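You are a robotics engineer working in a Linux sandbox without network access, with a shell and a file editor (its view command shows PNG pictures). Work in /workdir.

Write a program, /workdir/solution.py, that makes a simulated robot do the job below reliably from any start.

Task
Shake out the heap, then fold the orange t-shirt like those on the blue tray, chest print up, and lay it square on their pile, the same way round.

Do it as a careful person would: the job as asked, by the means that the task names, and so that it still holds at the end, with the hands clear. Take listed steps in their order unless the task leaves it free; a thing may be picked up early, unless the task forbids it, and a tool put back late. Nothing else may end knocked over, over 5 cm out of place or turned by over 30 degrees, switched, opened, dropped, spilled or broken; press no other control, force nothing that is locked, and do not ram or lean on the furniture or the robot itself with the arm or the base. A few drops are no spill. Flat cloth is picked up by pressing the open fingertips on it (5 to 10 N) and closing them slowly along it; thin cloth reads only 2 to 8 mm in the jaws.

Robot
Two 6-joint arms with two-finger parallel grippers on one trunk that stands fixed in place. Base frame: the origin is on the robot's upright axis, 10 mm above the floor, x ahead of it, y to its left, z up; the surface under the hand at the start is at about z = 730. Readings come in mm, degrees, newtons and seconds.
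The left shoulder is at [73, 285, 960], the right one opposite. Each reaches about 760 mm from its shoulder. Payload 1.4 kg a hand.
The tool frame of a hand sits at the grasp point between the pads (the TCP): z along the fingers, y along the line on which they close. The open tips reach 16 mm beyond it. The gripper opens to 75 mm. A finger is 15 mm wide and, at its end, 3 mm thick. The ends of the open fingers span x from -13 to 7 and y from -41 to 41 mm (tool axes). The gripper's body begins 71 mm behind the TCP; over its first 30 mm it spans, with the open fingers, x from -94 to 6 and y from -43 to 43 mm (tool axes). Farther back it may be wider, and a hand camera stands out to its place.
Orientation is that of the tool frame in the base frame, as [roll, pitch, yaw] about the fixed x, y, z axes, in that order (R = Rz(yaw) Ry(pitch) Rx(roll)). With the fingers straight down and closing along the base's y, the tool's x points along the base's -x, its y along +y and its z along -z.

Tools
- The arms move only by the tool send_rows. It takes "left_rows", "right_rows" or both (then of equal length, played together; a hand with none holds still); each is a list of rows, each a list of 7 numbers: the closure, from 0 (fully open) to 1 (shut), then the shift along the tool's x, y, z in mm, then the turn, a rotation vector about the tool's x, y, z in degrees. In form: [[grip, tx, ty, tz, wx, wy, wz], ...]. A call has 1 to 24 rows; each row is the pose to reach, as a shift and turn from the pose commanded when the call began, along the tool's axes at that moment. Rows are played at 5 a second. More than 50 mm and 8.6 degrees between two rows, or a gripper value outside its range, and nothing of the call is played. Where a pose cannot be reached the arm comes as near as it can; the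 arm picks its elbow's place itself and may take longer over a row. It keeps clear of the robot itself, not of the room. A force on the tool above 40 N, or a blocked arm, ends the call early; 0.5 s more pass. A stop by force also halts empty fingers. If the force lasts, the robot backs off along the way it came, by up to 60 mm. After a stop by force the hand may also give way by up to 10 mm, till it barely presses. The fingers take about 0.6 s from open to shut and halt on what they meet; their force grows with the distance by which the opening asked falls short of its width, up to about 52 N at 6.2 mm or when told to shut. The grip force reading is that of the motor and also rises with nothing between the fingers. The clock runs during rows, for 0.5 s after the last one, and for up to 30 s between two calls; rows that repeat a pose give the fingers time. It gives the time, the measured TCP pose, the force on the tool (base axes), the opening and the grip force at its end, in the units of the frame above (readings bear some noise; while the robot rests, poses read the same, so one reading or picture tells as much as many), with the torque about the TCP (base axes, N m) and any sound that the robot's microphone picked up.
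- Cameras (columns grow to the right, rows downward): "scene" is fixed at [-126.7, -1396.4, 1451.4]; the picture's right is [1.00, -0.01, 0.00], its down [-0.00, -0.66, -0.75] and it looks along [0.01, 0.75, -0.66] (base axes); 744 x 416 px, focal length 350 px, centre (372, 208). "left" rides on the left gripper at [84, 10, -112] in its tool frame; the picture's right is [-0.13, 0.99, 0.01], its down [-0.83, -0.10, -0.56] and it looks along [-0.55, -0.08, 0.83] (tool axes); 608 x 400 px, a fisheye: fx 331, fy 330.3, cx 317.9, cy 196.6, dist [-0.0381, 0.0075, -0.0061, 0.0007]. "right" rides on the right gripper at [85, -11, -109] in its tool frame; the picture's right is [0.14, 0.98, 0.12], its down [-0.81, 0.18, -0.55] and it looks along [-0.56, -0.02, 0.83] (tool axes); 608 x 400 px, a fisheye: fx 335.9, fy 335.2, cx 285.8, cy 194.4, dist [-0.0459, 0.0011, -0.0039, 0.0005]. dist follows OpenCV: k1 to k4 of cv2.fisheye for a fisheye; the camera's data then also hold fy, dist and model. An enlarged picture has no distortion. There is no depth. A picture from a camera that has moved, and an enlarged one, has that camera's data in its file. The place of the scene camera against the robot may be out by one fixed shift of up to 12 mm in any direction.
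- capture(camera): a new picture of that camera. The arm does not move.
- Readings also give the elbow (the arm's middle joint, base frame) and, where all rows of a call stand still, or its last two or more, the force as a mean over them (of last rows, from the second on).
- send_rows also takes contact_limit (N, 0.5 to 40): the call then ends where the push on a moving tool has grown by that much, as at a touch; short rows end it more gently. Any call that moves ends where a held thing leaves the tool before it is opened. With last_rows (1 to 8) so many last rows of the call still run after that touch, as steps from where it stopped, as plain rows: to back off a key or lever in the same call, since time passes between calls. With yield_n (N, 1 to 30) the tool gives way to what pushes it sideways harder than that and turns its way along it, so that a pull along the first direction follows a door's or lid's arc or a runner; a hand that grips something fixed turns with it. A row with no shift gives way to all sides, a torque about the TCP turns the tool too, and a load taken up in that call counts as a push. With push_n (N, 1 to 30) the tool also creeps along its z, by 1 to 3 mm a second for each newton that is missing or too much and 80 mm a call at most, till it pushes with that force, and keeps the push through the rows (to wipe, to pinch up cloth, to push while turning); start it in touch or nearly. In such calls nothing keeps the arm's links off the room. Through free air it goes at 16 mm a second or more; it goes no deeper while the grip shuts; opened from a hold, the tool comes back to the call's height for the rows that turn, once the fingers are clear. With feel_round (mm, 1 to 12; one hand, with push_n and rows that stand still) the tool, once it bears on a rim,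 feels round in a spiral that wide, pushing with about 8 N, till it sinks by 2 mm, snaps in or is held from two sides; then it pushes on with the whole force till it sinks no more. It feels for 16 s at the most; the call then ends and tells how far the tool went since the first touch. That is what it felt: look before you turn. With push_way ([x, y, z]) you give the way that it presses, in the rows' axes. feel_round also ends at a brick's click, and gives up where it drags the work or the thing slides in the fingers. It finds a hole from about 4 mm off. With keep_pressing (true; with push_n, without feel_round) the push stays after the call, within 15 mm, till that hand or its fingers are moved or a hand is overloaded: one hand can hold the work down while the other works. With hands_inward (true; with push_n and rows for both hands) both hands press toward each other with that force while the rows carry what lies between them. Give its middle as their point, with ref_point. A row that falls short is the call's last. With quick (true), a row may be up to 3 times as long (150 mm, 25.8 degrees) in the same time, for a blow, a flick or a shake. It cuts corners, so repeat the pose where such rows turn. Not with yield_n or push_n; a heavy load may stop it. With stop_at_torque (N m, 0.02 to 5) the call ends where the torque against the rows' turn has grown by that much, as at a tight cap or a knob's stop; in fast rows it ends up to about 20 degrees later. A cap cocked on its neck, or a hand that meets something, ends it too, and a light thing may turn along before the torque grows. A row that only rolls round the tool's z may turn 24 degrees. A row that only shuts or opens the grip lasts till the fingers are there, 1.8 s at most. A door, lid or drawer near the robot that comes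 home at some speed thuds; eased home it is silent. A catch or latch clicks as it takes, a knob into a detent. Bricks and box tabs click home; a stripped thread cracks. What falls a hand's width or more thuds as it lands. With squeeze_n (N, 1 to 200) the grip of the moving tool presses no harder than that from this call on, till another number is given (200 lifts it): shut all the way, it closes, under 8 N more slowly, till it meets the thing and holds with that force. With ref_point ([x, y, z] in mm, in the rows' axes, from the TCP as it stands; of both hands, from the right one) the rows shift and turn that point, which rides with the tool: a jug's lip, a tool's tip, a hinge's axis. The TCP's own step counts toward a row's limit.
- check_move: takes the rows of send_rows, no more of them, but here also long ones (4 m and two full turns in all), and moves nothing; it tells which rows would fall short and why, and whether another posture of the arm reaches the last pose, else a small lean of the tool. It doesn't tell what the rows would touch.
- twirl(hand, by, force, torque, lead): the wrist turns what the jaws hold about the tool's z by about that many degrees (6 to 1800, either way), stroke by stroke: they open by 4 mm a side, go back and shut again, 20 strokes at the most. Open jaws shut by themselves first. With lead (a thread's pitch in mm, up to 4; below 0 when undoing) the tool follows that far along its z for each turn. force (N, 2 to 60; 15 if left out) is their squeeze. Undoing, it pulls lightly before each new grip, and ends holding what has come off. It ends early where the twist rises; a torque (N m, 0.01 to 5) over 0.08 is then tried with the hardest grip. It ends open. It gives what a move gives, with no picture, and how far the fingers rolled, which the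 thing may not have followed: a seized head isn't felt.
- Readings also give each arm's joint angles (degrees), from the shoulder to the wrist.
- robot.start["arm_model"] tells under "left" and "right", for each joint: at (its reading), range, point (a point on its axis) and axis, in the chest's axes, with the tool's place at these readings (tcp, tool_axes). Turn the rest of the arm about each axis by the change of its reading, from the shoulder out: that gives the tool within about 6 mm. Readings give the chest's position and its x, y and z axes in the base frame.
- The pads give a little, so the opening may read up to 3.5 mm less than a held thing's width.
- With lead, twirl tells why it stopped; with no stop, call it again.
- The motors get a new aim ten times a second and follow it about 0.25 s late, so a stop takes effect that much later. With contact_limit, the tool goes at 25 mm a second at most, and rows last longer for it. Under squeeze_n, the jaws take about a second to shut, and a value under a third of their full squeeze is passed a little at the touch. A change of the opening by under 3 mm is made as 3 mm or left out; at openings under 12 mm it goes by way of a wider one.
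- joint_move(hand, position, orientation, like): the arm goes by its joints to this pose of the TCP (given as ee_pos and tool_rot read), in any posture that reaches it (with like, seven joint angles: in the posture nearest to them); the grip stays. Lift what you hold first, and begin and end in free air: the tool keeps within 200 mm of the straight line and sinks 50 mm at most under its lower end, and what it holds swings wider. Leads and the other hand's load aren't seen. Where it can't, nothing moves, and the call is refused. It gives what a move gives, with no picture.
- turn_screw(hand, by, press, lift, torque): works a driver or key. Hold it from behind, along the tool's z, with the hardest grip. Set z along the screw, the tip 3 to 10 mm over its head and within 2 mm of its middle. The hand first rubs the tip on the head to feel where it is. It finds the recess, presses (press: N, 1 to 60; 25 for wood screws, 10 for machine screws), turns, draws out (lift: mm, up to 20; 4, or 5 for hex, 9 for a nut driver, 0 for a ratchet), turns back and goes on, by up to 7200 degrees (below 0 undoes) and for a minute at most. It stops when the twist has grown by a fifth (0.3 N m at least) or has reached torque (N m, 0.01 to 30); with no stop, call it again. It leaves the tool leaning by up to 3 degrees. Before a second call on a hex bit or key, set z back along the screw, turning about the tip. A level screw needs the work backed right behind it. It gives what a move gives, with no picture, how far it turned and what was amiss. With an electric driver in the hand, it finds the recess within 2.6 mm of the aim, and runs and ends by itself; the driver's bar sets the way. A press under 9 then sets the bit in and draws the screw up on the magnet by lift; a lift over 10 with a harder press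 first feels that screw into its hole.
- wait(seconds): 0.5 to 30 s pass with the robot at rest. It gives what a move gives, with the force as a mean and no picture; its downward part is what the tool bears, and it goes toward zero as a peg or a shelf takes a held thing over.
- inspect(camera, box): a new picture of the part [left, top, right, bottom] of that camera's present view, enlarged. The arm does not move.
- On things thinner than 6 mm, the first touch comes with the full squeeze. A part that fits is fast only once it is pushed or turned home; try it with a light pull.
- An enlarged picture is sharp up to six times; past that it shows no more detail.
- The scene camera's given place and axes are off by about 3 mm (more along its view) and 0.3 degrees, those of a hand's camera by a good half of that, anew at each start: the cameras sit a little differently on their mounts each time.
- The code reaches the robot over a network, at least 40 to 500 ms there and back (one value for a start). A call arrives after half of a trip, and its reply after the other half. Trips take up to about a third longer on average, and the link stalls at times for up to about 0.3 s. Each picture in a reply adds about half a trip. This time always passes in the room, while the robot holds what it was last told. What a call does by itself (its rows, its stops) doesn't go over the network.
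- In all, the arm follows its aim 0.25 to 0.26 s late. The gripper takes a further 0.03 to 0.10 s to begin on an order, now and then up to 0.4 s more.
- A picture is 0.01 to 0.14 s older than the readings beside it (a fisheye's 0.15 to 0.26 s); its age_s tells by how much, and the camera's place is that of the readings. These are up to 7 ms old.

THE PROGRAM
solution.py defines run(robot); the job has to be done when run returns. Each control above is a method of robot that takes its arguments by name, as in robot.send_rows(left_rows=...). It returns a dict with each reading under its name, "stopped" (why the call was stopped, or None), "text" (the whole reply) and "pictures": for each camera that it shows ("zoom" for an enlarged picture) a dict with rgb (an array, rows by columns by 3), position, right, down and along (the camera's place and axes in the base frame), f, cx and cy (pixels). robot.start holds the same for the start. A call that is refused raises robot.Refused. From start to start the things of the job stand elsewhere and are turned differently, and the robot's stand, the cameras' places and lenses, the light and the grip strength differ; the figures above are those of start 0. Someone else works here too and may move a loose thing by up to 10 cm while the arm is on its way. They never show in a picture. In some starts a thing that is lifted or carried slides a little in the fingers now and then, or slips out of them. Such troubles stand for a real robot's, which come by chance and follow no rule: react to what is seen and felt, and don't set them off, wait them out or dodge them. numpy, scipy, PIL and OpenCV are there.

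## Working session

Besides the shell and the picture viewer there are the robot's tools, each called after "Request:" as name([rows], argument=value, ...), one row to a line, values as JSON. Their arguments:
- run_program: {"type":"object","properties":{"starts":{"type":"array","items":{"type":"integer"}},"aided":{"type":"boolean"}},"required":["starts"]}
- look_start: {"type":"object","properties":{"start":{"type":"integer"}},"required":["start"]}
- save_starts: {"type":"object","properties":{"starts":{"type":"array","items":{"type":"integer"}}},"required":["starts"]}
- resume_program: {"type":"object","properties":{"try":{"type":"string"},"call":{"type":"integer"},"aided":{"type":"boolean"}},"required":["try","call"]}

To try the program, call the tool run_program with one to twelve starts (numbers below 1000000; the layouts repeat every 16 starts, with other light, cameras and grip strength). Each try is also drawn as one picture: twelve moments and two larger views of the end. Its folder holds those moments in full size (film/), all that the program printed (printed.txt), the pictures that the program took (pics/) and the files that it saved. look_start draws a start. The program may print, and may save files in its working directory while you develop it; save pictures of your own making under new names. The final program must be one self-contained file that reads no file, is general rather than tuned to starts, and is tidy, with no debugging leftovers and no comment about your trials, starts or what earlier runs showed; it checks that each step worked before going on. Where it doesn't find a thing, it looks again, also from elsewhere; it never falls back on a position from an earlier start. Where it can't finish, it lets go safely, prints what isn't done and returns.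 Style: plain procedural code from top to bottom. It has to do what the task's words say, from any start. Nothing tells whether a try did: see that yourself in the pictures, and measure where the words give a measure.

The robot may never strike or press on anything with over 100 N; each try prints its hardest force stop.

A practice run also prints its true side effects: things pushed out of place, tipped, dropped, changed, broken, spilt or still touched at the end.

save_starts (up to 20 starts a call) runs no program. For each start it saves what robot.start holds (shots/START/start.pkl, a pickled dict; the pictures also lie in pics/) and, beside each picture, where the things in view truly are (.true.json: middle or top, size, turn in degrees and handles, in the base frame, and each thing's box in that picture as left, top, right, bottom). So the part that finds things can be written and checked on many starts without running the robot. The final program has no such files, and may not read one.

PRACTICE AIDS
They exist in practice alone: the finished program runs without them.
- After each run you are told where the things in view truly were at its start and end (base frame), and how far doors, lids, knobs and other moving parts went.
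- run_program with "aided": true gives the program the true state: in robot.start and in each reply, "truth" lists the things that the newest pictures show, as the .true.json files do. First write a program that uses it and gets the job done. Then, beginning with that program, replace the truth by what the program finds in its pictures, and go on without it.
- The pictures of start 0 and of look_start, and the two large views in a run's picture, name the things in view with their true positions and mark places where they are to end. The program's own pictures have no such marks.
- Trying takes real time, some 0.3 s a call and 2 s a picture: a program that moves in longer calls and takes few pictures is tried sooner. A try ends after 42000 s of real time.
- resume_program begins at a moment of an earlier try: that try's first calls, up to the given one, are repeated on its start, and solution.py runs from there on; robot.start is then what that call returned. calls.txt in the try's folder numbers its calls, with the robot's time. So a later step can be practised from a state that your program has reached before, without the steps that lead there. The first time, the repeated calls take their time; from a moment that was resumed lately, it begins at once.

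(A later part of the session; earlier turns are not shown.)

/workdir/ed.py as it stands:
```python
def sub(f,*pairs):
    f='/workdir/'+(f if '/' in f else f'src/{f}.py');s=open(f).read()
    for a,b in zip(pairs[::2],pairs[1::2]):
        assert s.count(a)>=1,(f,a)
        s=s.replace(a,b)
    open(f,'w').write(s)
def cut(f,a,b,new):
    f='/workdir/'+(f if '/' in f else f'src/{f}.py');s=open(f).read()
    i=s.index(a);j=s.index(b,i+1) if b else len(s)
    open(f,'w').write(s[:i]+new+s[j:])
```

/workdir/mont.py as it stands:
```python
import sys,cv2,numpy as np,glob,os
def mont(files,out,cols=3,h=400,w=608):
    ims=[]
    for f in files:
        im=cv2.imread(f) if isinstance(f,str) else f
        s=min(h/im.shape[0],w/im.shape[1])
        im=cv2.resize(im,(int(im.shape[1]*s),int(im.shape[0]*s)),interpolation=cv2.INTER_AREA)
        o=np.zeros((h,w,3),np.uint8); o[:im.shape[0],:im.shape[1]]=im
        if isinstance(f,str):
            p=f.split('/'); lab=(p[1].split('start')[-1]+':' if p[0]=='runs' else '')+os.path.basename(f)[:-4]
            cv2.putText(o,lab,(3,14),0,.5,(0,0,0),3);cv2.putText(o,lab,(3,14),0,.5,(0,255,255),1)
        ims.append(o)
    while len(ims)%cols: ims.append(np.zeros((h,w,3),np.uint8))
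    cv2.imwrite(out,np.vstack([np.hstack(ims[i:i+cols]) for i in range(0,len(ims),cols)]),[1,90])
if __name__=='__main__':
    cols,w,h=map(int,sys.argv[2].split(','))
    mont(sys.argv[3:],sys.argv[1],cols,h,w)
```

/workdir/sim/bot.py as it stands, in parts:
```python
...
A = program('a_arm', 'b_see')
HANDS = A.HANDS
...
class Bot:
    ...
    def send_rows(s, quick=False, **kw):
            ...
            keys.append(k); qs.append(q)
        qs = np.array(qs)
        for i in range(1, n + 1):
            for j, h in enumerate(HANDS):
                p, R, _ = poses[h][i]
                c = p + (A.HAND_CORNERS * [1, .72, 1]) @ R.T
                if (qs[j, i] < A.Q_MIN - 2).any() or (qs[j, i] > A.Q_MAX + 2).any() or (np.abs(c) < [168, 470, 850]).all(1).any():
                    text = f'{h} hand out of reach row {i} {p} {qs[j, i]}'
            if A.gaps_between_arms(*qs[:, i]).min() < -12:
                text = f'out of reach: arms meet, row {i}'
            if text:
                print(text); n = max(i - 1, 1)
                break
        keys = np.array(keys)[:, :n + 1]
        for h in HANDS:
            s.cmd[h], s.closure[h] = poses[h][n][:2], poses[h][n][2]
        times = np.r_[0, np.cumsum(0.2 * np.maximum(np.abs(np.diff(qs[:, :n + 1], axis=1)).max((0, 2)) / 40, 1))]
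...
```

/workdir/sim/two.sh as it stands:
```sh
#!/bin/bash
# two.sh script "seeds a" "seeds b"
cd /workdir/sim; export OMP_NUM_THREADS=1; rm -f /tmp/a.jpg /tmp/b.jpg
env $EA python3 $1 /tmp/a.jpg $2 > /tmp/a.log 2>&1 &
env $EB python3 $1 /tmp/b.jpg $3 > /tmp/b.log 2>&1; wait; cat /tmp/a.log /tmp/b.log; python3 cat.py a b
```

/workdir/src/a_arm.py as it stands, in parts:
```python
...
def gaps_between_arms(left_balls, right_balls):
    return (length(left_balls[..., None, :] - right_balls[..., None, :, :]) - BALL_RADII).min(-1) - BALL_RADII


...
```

View /workdir/v/m.jpg

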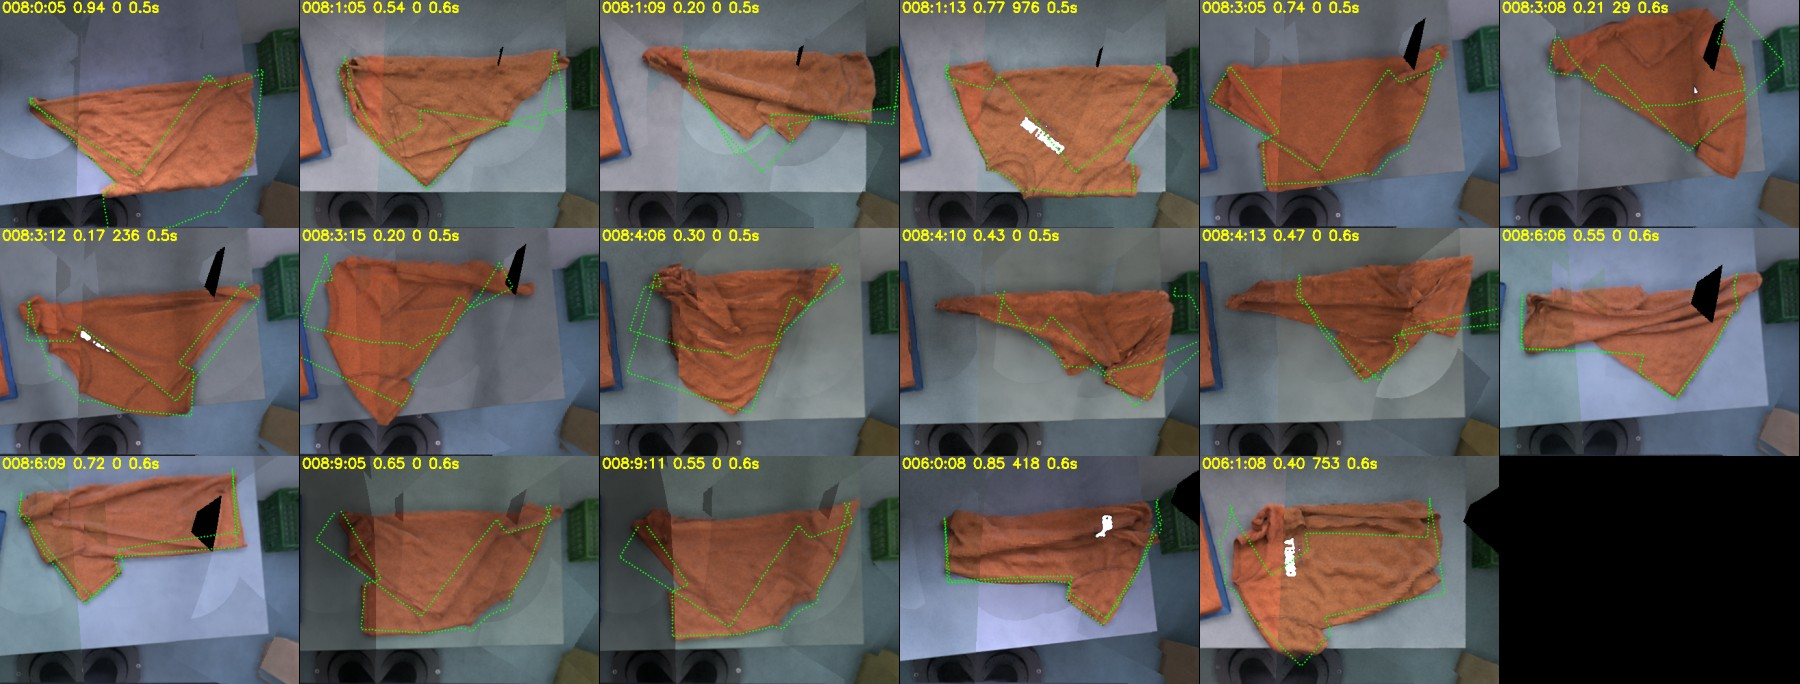

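```bash
cd /workdir && python3 - <<'E'
from ed import *
sub('sim/bot.py',"A.gaps_between_arms(*qs[:, i])","A.gaps_between_arms(*map(A.arm_balls, HANDS, qs[:, i]))")
E
cd sim; time S_STEPS=11 ./two.sh m1.py "1 2" "3 4" | cut -c1-220
```

```text
SEED 1
PILE [615. 342. 170.   1.] (np.float64(334.5178529072407), np.float64(260.38548976269124))
FIT 1.0 72 [169.  84. 131. 634.] [396. -74. -29.  -1.] [ 98.  95. 100. 100.  99.  20.   1.  25.  18.] 0 False
FIT 0.92 20 [181.  92. 167. 638.] [599. 139. -86.  -1.] [84. 90. 98. 92. 96. 67. 89. 77. 69.] 383 True
FAR [610. 110. 272.  -1.] [92. 46. 94. 58. 60. 67. 58. 61. 60.] [146. 151.] 7.313185316946431 0
FIT 0.45 75 [182.  91. 175. 595.] [610. 110. 272.  -1.] [92. 46. 94. 58. 60. 67. 58. 61. 60.] 0 False
FIT 0.87 268 [182.  93.  59. 479.] [720. -45. 207.  -1.] [ 93.  87. 100.  95.  99.  74.  99.  63.  60.] 871 True
plan shake_with_both_hands [341.  -0.  25.   0.  30.]
FIT 0.86 258 [182.  92. 192. 463.] [497.   2. -65.  -1.] [ 97.  69. 100. 100. 100.  98.  59.  72.  60.] 0 False
plan shake_with_both_hands [747.  -6.  25.   0.  30.]
FIT 0.36 183 [173.  87.  20. 686.] [340. -87. -20.  -1.] [ 0.  0. 36. 84. 69.  0.  1. 27.  0.] 739 True
plan shake_with_both_hands [2416.  -22.   12.   44.   30.]
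TROUBLE the hands cannot go the way that is needed
SEED 2
PILE [641. 404. 190.   1.] (np.float64(334.81140924954445), np.float64(260.38035061466036))
FIT 0.44 504 [   9.   54. -115.  590.] [680. 180. 283.  -1.] [ 66.  11. 100.  64.  61.  23.  78.  62.  14.] 62 False
right hand out of reach row 4 [ 714. -452.  734.] [-12.  92.  13.  30.  -4.   4.]
TROUBLE a move ended early (it fell short)
FIT 0.25 699 [258. 143.  94. 327.] [778. -27. 253.  -1.] [30. 97. 98. 97. 55.  0. 25.  8. 60.] 448 True
TROUBLE the fingers caught nothing
FIT 0.32 543 [  36.   39. -120.  582.] [678. 128. -76.  -1.] [88. 71. 99. 58. 22.  0. 86. 60. 42.] 32 False
plan lift_and_stretch [384.  -1.   4.  47.  17.]
right hand out of reach row 4 [ 702. -493.  725.] [-16.  93.  12.  31.  -4.   4.]
TROUBLE a move ended early (it fell short)
FIT -0.16 643 [292. 130. 165. 477.] [ 857. -135.  232.   -1.] [ 0.  0. 47. 58. 31. 96. 47. 14. 51.] 224 False
plan lift_and_stretch [3639.  -29.    4.    0.   17.]
TROUBLE the hands cannot go the way that is needed
plan let_go_safely [945. -15.   0.   0.  17.]
While letting go: the hands cannot go the way that is needed
plan let_go_safely [945. -15.   0.   0.  17.]
While letting go: the hands cannot go the way that is needed
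plan let_go_safely [945. -15.   0.   0.  17.]
While letting go: the hands cannot go the way that is needed
TROUBLE the fingers caught nothing
TROUBLE the loose shirt is not in sight
SEED 3
PILE [681. 376. 188.   1.] (np.float64(335.13289717670347), np.float64(260.19617369858577))
FIT -0.05 322 [194. 321. 183. 648.] [ 654. -732.   80.    1.] [60. 60. 60. 24.  0.  0. 76. 89.  0.] 0 False
plan lift_and_stretch [348.  -3.   4.   5.  17.]
FIT 0.76 298 [264. 277. 180. 647.] [976. -92. 213.  -1.] [ 0.  0.  0.  0.  5.  0. 51. 91. 94.] 0 False
plan lift_and_stretch [638.  -6.   4.   5.  17.]
FIT 0.47 175 [ 61.  56. 184. 616.] [ 290. -229.   -5.   -1.] [36. 97. 97. 75. 78.  0.  7. 23.  0.] 846 False
FIT 0.58 147 [ 44.  62. 181. 646.] [542. 114. -59.   1.] [95. 68. 42.  0.  0.  0.  0.  2.  3.] 0 False
FIT 0.86 1 [182.  92. 182. 647.] [642. 149. 259.  -1.] [43. 72. 96. 96. 98. 70. 97. 97. 79.] 847 True
FAR [674.  90. 265.  -1.] [60. 69. 83. 69. 47.  0. 30. 87. 56.] [ 99. 140.] 7.874398268135309 0
FIT 0.62 6 [181.  92. 176. 647.] [674.  90. 265.  -1.] [60. 69. 83. 69. 47.  0. 30. 87. 56.] 0 False
FIT 0.97 3 [183.  91. 181. 646.] [664. 124. 256.  -1.] [50. 82. 98. 98. 92. 77. 99. 98. 85.] 784 True
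FAR [651.  91. 267.  -1.] [47. 14. 95. 54. 25.  0. 69. 92. 54.] [119. 136.] 8.169124725741625 0
plan carry [910. -13.  17.   0.  18.]
TROUBLE the hands cannot go the way that is needed
SEED 4
PILE [675. 357. 190.   1.] (np.float64(334.5713980470299), np.float64(262.7179339365296))
FIT 1.0 111 [182.  92. 157. 635.] [343. -91. -44.  -1.] [96. 37. 96. 95. 89. 88. 80. 80. 15.] 0 False
FIT 1.0 7 [182.  92. 181. 642.] [598.  40. 267.  -1.] [ 95.  94.  99.  99.  92. 100.  99.  92.  91.] 107 False
FIT 0.99 10 [182.  93. 182. 641.] [536.  44. -91.  -1.] [ 97.  83. 100.  90.  84.  99.  99.  94.  80.] 0 False
plan shake_with_both_hands [385.  -1.  27.  35.  30.]
FIT 0.95 15 [172.  96. 182. 644.] [539.  44. -91.  -1.] [ 92.  43.  98.  83.  85.  72. 100.  96.  84.] 777 True
FAR [580.  33. 267.  -1.] [ 94.  42.  96. 100.  99.  98.  99.  94.  88.] [176. 201.] 15.183446088508532 0
FIT 1.0 11 [181.  96. 178. 645.] [580.  33. 267.  -1.] [ 94.  42.  96. 100.  99.  98.  99.  94.  88.] 0 False
plan shake_with_both_hands [413.  -1.  25.  35.  30.]
FIT 0.94 14 [171.  95. 182. 645.] [527.  45. 270.  -1.] [ 94.  44.  99.  82.  80.  71. 100.  94.  72.] 815 True
FAR [595.  34. 267.  -1.] [ 95.  40.  96.  99.  99.  98. 100.  91.  76.] [175. 203.] 13.636310246295182 0
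FIT 1.0 15 [182.  97. 179. 642.] [595.  34. 267.  -1.] [ 95.  40.  96.  99.  99.  98. 100.  91.  76.] 0 False
plan shake_with_both_hands [699.  -8.  25.  35.  30.]
FIT 0.88 20 [168.  94. 183. 644.] [514.  59. -93.  -1.] [ 98.  72.  98.  74.  69.  64. 100.  92.  61.] 821 True
FAR [593.  26. 265.  -1.] [90.  5. 74. 92. 97. 70. 99. 94. 67.] [171. 204.] 16.95317384296999 0
FIT 0.87 27 [181. 109. 182. 644.] [593.  26. 265.  -1.] [90.  5. 74. 92. 97. 70. 99. 94. 67.] 0 False
real	4m1.489s
user	7m21.194s
sys	0m7.715s
```

```bash
cd /workdir && ls && wc -l src/*.py && cat src/a_arm.py
```

```text
__pycache__
a.log
b.log
build.sh
chain.py
ctl
ed.py
fake.py
hires.py
lk.py
mont.py
old
pics
prog.py
q.py
runs
shots
show.py
sim
sn.py
solution.py
src
start0
t3.py
t4.py
t5.py
t6.py
t7.py
t8.py
t9.py
tf.py
top.log
v
vw.py
  266 src/a_arm.py
  239 src/b_see.py
  155 src/c_hand.py
  269 src/d_find.py
  125 src/dev.py
  202 src/e3.py
   48 src/e3a.py
   22 src/e4.py
   50 src/e5.py
  139 src/e_unfold.py
  148 src/f_fold.py
   80 src/g_main.py
 1743 total
import itertools

import numpy as np
import cv2
from scipy import linalg, ndimage, optimize
from scipy.spatial.transform import Rotation

HANDS = ("left", "right")
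MIRROR = np.array([-1, 1, 1, 1, -1, -1])

# Arm geometry in mm and degrees, joint stiffness in N m per radian.
FOOT = {"left": np.array([60.0, 300.0, 960.0]), "right": np.array([60.0, -300.0, 960.0])}
FEET = np.array([FOOT[hand] for hand in HANDS])
SHOULDER, UPPER, FORE, FORE_BEND, WRIST, FINGER, TCP_OFFSET = 20.0, 264.0, 252.2, 13.77, 74.1, 166.2, 44.3
Q_MIN = np.array([-140.0, -88.0, 25.0, -88.0, -88.0, -118.0])
Q_MAX = np.array([140.0, 118.0, 165.0, 88.0, 88.0, 118.0])
STIFFNESS = np.array([80.0, 80.0, 80.0, 10.0, 10.0, 10.0])
LINK_MASS = np.array([0.0, 1.3, 0.9, 0.45, 0.35, 0.6])
TIP = np.array([3.0, 0.0, 16.0])
HAND_CORNERS = np.array([[102, 0, -95], [102, 0, -128], [-94, 60, -71], [-94, -60, -71], [6, 60, -71], [6, -60, -71]], float)
HAND_BALLS = np.array([[-5, 0, -10, 28], [-35, 0, -55, 45], [-44, 30, -95, 52], [-44, -30, -95, 52], [-60, 0, -165, 60],
                       [84, 0, -110, 28], [30, 0, -115, 20]], float)
BALL_RADII = np.r_[HAND_BALLS[:, 3], 55, 40, 40, 50]
# Front, half width and top of the trunk; front, half width and underside of the head.
TRUNK, HEAD = (178.0, 490.0, 858.0), (50.0, 110.0, 1380.0)
FINGERS_DOWN = np.diag([-1.0, 1.0, -1.0])


class Trouble(Exception):
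    """A step could not be carried out as planned."""


# ---------------------------------------------------------------- geometry

def unit(v):
    v = np.asarray(v, float)
    return v / np.maximum(np.linalg.norm(v, axis=-1, keepdims=True), 1e-9)


def length(v):
    return np.linalg.norm(v, axis=-1)


def heading(v):
    return np.degrees(np.arctan2(v[..., 1], v[..., 0]))


def direction(degrees):
    return np.stack([np.cos(np.radians(degrees)), np.sin(np.radians(degrees))], -1)


def wrap(degrees, period=360.0):
    return (degrees + period / 2) % period - period / 2


def turn(axis, degrees):
    """Rotation matrices about the axis x (0), y (1) or z (2)."""
    a = np.radians(np.asarray(degrees, float))
    i, j = (axis + 1) % 3, (axis + 2) % 3
    R = np.zeros(a.shape + (3, 3))
    R[..., axis, axis] = 1
    R[..., i, i] = R[..., j, j] = np.cos(a)
    R[..., j, i] = np.sin(a)
    R[..., i, j] = -np.sin(a)
    return R


def attitude(yaw, tilt, side=0.0):
    """Tool axes for pinching a ridge that runs toward yaw; the fingers lean along it by tilt and to its left by side."""
    return turn(2, yaw) @ turn(1, -np.asarray(tilt, float)) @ turn(0, side) @ FINGERS_DOWN


def forward(hand, q):
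    """TCP position, tool axes, and a point on and the direction of each joint axis."""
    A = turn(2, q[..., 0])
    upper, fore, B = (A @ turn(1, q[..., 1:last].sum(-1) - bend) for last, bend in ((2, 0), (3, FORE_BEND), (4, 0)))
    R = B @ turn(0, -q[..., 4]) @ turn(2, q[..., 5])
    none = np.zeros(A.shape[:-1])
    links = np.stack([none, SHOULDER * A[..., 0], UPPER * upper[..., 2], FORE * fore[..., 2], WRIST * B[..., 2], none], -2)
    points = FOOT[hand] + np.cumsum(links, -2)
    axes = np.stack([A[..., 2], A[..., 1], A[..., 1], A[..., 1], -B[..., 0], R[..., 2]], -2)
    return points[..., 5, :] + R @ [TCP_OFFSET, 0, FINGER], R, points, axes


def inverse(hand, p, R):
    """Joint angles for TCP poses; beyond the arm's length the elbow's angle falls below its range."""
    w = p - R @ [TCP_OFFSET, 0, FINGER] - FOOT[hand]
    q1 = heading(w)
    local = turn(2, -q1) @ R
    q5 = np.degrees(np.arcsin(np.clip(local[..., 1, 2], -1, 1)))
    lean = wrap(np.degrees(np.arctan2(local[..., 0, 2], local[..., 2, 2])) - 110) + 110
    r = length(w[..., :2]) - SHOULDER - WRIST * np.sin(np.radians(lean))
    h = w[..., 2] - WRIST * np.cos(np.radians(lean))
    span = np.hypot(r, h)
    bend = np.arccos(np.clip((span ** 2 - UPPER ** 2 - FORE ** 2) / (2 * UPPER * FORE), -1, 1))
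    q2 = np.degrees(np.arctan2(r, h) - np.arctan2(FORE * np.sin(bend), UPPER + FORE * np.cos(bend)))
    q3 = np.degrees(bend) + FORE_BEND - np.maximum(span - UPPER - FORE, 0)
    q6 = heading((turn(0, q5) @ turn(1, -lean) @ local)[..., :, 0])
    return np.stack([q1, q2, q3, lean - q2 - q3, q5, q6], -1)


def gravity_torque(R, points, axes):
    middles = np.array([points[0], points[1:3].mean(0), points[2:4].mean(0), points[4] + 40 * axes[4],
                        points[4] + 30 * R[:, 2], points[4] + R @ [5, 0, 85]])
    weights = np.outer(LINK_MASS, [0, 0, -9.81e-3])
    moments = np.cross(middles[None] - points[:, None], weights[None]) * np.triu(np.ones((6, 6)))[..., None]
    return (moments.sum(1) * axes).sum(1)


def joint_error(errors, torque):
    """True minus read joint angles: offsets, sag under gravity, and play in the wrist."""
    return errors[:6] + errors[6:12] * torque + np.eye(6)[4] * errors[12] * np.tanh(torque[4] / 0.05)


def foot_turn(errors):
    return turn(0, errors[16]) @ turn(1, errors[17])


def true_pose(rig, hand, q):
    """Where the fingertips and the tool's axes truly are when the motors read q."""
    errors = rig["errors"][hand]
    p, R = forward(hand, q + joint_error(errors, gravity_torque(*forward(hand, q)[1:])))[:2]
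    T = foot_turn(errors)
    return FOOT[hand] + errors[13:16] + T @ (p + R @ TIP - FOOT[hand]), T @ R


def true_joints(rig, hand, tip, R):
    errors = rig["errors"][hand]
    T = foot_turn(errors)
    return inverse(hand, (tip - R @ TIP - FOOT[hand] - errors[13:16]) @ T + FOOT[hand], T.T @ R)


def motor_joints(rig, hand, tip, R, force=(0.0, 0.0, 0.0)):
    """The angles to command so that the fingertips are at tip and exert this force."""
    q = true_joints(rig, hand, np.asarray(tip, float), R)
    p, R, points, axes = forward(hand, q)
    torque = np.cross(axes, p + R @ TIP - points) @ force / 1000
    q = q - joint_error(rig["errors"][hand], gravity_torque(R, points, axes)) + np.degrees(torque / STIFFNESS)
    return np.clip(q, Q_MIN + 0.5, Q_MAX - 0.5)


def arm_balls(hand, q):
    p, R, points, _ = forward(hand, q)
    arm = np.linspace(points[..., 2, :], points[..., 3, :], 4, axis=-2)
    return np.concatenate([p[..., None, :] + HAND_BALLS[:, :3] @ np.swapaxes(R, -1, -2), arm], -2)


def gaps_between_arms(left_balls, right_balls):
    return (length(left_balls[..., None, :] - right_balls[..., None, :, :]) - BALL_RADII).min(-1) - BALL_RADII


def margins(rig, hands, tips, angles):
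    """The distances to the joints' limits (degrees), and to the end of the reach, the table and the robot itself (mm)."""
    found, balls = [], []
    for i, hand in enumerate(hands):
        tip, R = tips[..., i, :], attitude(*np.moveaxis(angles[..., i, :], -1, 0))
        q = true_joints(rig, hand, tip, R)
        balls.append(arm_balls(hand, q))
        bend = q[..., 2:3] - FORE_BEND
        slack = UPPER + FORE - np.sqrt(UPPER ** 2 + FORE ** 2 + 2 * UPPER * FORE * np.cos(np.radians(bend)))
        q = q - rig["errors"][hand][:6]
        x, y, z = np.moveaxis(tip[..., None] + R @ (HAND_CORNERS - TIP).T, -2, 0)
        found += [np.where(bend > 0, slack, bend) - 2, np.delete(q - Q_MIN, 2, -1), Q_MAX - q, z - rig["table_z"] - 5,
                  np.max([x - TRUNK[0], np.abs(y) - TRUNK[1], z - TRUNK[2]], 0)]
        x, y, z = np.moveaxis(balls[-1], -1, 0)
        found.append((np.max([x - HEAD[0], np.abs(y) - HEAD[1], HEAD[2] - z], 0) - BALL_RADII) / 2)
    if len(hands) == 2:
        found.append(gaps_between_arms(*balls) / 2)
    return np.concatenate(found, -1)


# ---------------------------------------------------------------- moving

def read_pose(reply, hand):
    R = Rotation.from_euler("xyz", reply[hand + "_tool_rot"], degrees=True).as_matrix()
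    return np.array(reply[hand + "_ee_pos"], float), R


def read_joints(rig, hand):
    return inverse(hand, *read_pose(rig["reply"], hand))


def fingertips(rig, hand):
    return true_pose(rig, hand, read_joints(rig, hand))[0]


def hold_still(rig):
    """Commands both hands to where they are, so that later rows start from a known pose."""
    for hand in HANDS:
        reply = rig["reply"]
        rig["aim"][hand] = np.r_[read_joints(rig, hand), rig["aim"][hand][6]]
        try:
            rig["reply"] = rig["robot"].joint_move(hand=hand, position=list(reply[hand + "_ee_pos"]),
                                                   orientation=list(reply[hand + "_tool_rot"]), like=list(reply[hand + "_joint angles"]))
        except rig["robot"].Refused:
            pass


def step_size(hand, a, b):
    """The step between two sets of joint angles, as a share of the longest ordinary row."""
    (pa, Ra), (pb, Rb) = forward(hand, a)[:2], forward(hand, b)[:2]
    return max(length(pa - pb) / 49, np.degrees(Rotation.from_matrix(Ra.T @ Rb).magnitude()) / 8.4, np.abs(a - b).max() / 15)


def play(rig, plans):
    """Plays rows of six joint angles and a closure, for one hand or both."""
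    count = max(len(plan) for plan in plans.values())
    plans = {hand: np.array([rig["aim"][hand], *plan, *[plan[-1]] * (count - len(plan))]) for hand, plan in plans.items()}
    sizes = [max(step_size(hand, plan[i], plan[i + 1]) for hand, plan in plans.items()) for i in range(count)]
    times = []
    for i in range(count):
        parts = 1
        while any(step_size(hand, a, b) > 2.95 for hand, plan in plans.items() for a, b in itertools.pairwise(np.linspace(*plan[i:i + 2], parts + 1))):
            parts += 1
        times += list(np.linspace(i, i + 1, parts + 1)[1:])
    for first in range(0, len(times), 24):
        rows = {}
        for hand, plan in plans.items():
            p0, R0 = forward(hand, rig["aim"][hand])[:2]
            rows[hand + "_rows"] = []
            for row in np.stack([np.interp(times[first:first + 24], range(count + 1), column) for column in plan.T], 1):
                p, R = forward(hand, row)[:2]
                spin = Rotation.from_matrix(R0.T @ R).as_rotvec(degrees=True)
                rows[hand + "_rows"].append(np.r_[np.clip(row[6], 0, 1), (p - p0) @ R0, spin].tolist())
                rig["aim"][hand] = row
        reply = rig["reply"] = rig["robot"].send_rows(quick=bool(max(sizes) > 1), **rows)
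        if reply["stopped"] or "out of reach" in reply["text"]:
            for hand in plans:
                width = reply[hand + "_grip_width"]
                rig["aim"][hand][6] = 1 if width < 20 else 1 - width / 75
            hold_still(rig)
            raise Trouble(f"a move ended early ({reply['stopped'] or 'it fell short'})")


def joint_path(hand, start, goal, pace=1.6):
    steps = np.linspace(start[:6], goal[:6], 9)
    count = int(8 * max(step_size(hand, a, b) for a, b in zip(steps, steps[1:])) / pace) + 1
    count = max(count, int(np.abs(goal[:6] - start[:6]).max() / 20) + 1)
    return [np.r_[q, goal[6]] for q in np.linspace(start[:6], goal[:6], count + 1)[1:]]


def go(rig, goals, rest=0):
    """Moves the joints straight to their goals (six angles and a closure for each hand)."""
    plans = {hand: joint_path(hand, rig["aim"][hand], np.asarray(goal, float)) for hand, goal in goals.items()}
    play(rig, {hand: plan + plan[-1:] * rest for hand, plan in plans.items()})


def plan_attitudes(rig, hands, path, wish, firmness):
    """Yaw, tilt and side along a path that keep all margins, change smoothly and stay near the wish; and their cost."""
    count = 3 * len(hands)
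    steps = np.kron(np.diff(np.eye(len(path)), axis=0), np.eye(count))
    smooth, pull = 0.03 * steps.T @ steps, firmness.ravel() ** 2
    nudges = np.eye(count + 1, count, -1).reshape(count + 1, 1, -1, 3) * 0.3
    angles, outward = wish.copy(), path - [FOOT[hand] for hand in hands]
    leans = np.arange(0.0, 140, 5)
    wrists = np.stack([-outward[..., 2], length(outward[..., :2])], -1)[..., None, :] - (WRIST + FINGER) * direction(leans)
    needed = leans[np.argmin(np.maximum(length(wrists), 510), -1)][..., None]
    angles[..., 1:] = np.where(needed > 0, needed * direction(heading(outward) - wish[..., 0]), wish[..., 1:])
    for stride in np.geomspace(25, 1, 22):
        lacks = 2 * np.logaddexp(0, (6 - margins(rig, hands, path, angles + nudges)) / 2)
        J = np.moveaxis(lacks[1:] - lacks[0], 0, 1) / 0.3
        slope = pull * (angles - wish).ravel() + smooth @ angles.ravel() + (J @ lacks[0][..., None]).ravel()
        curvature = np.diag(pull + 0.003) + smooth + linalg.block_diag(*(J @ np.swapaxes(J, 1, 2)))
        step = np.linalg.solve(curvature, -slope).reshape(angles.shape)
        angles += step / np.maximum(length(step) / stride, 1)[..., None]
    return angles, pull @ (angles - wish).ravel() ** 2 + angles.ravel() @ smooth @ angles.ravel() + (lacks[0] ** 2).sum()
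```

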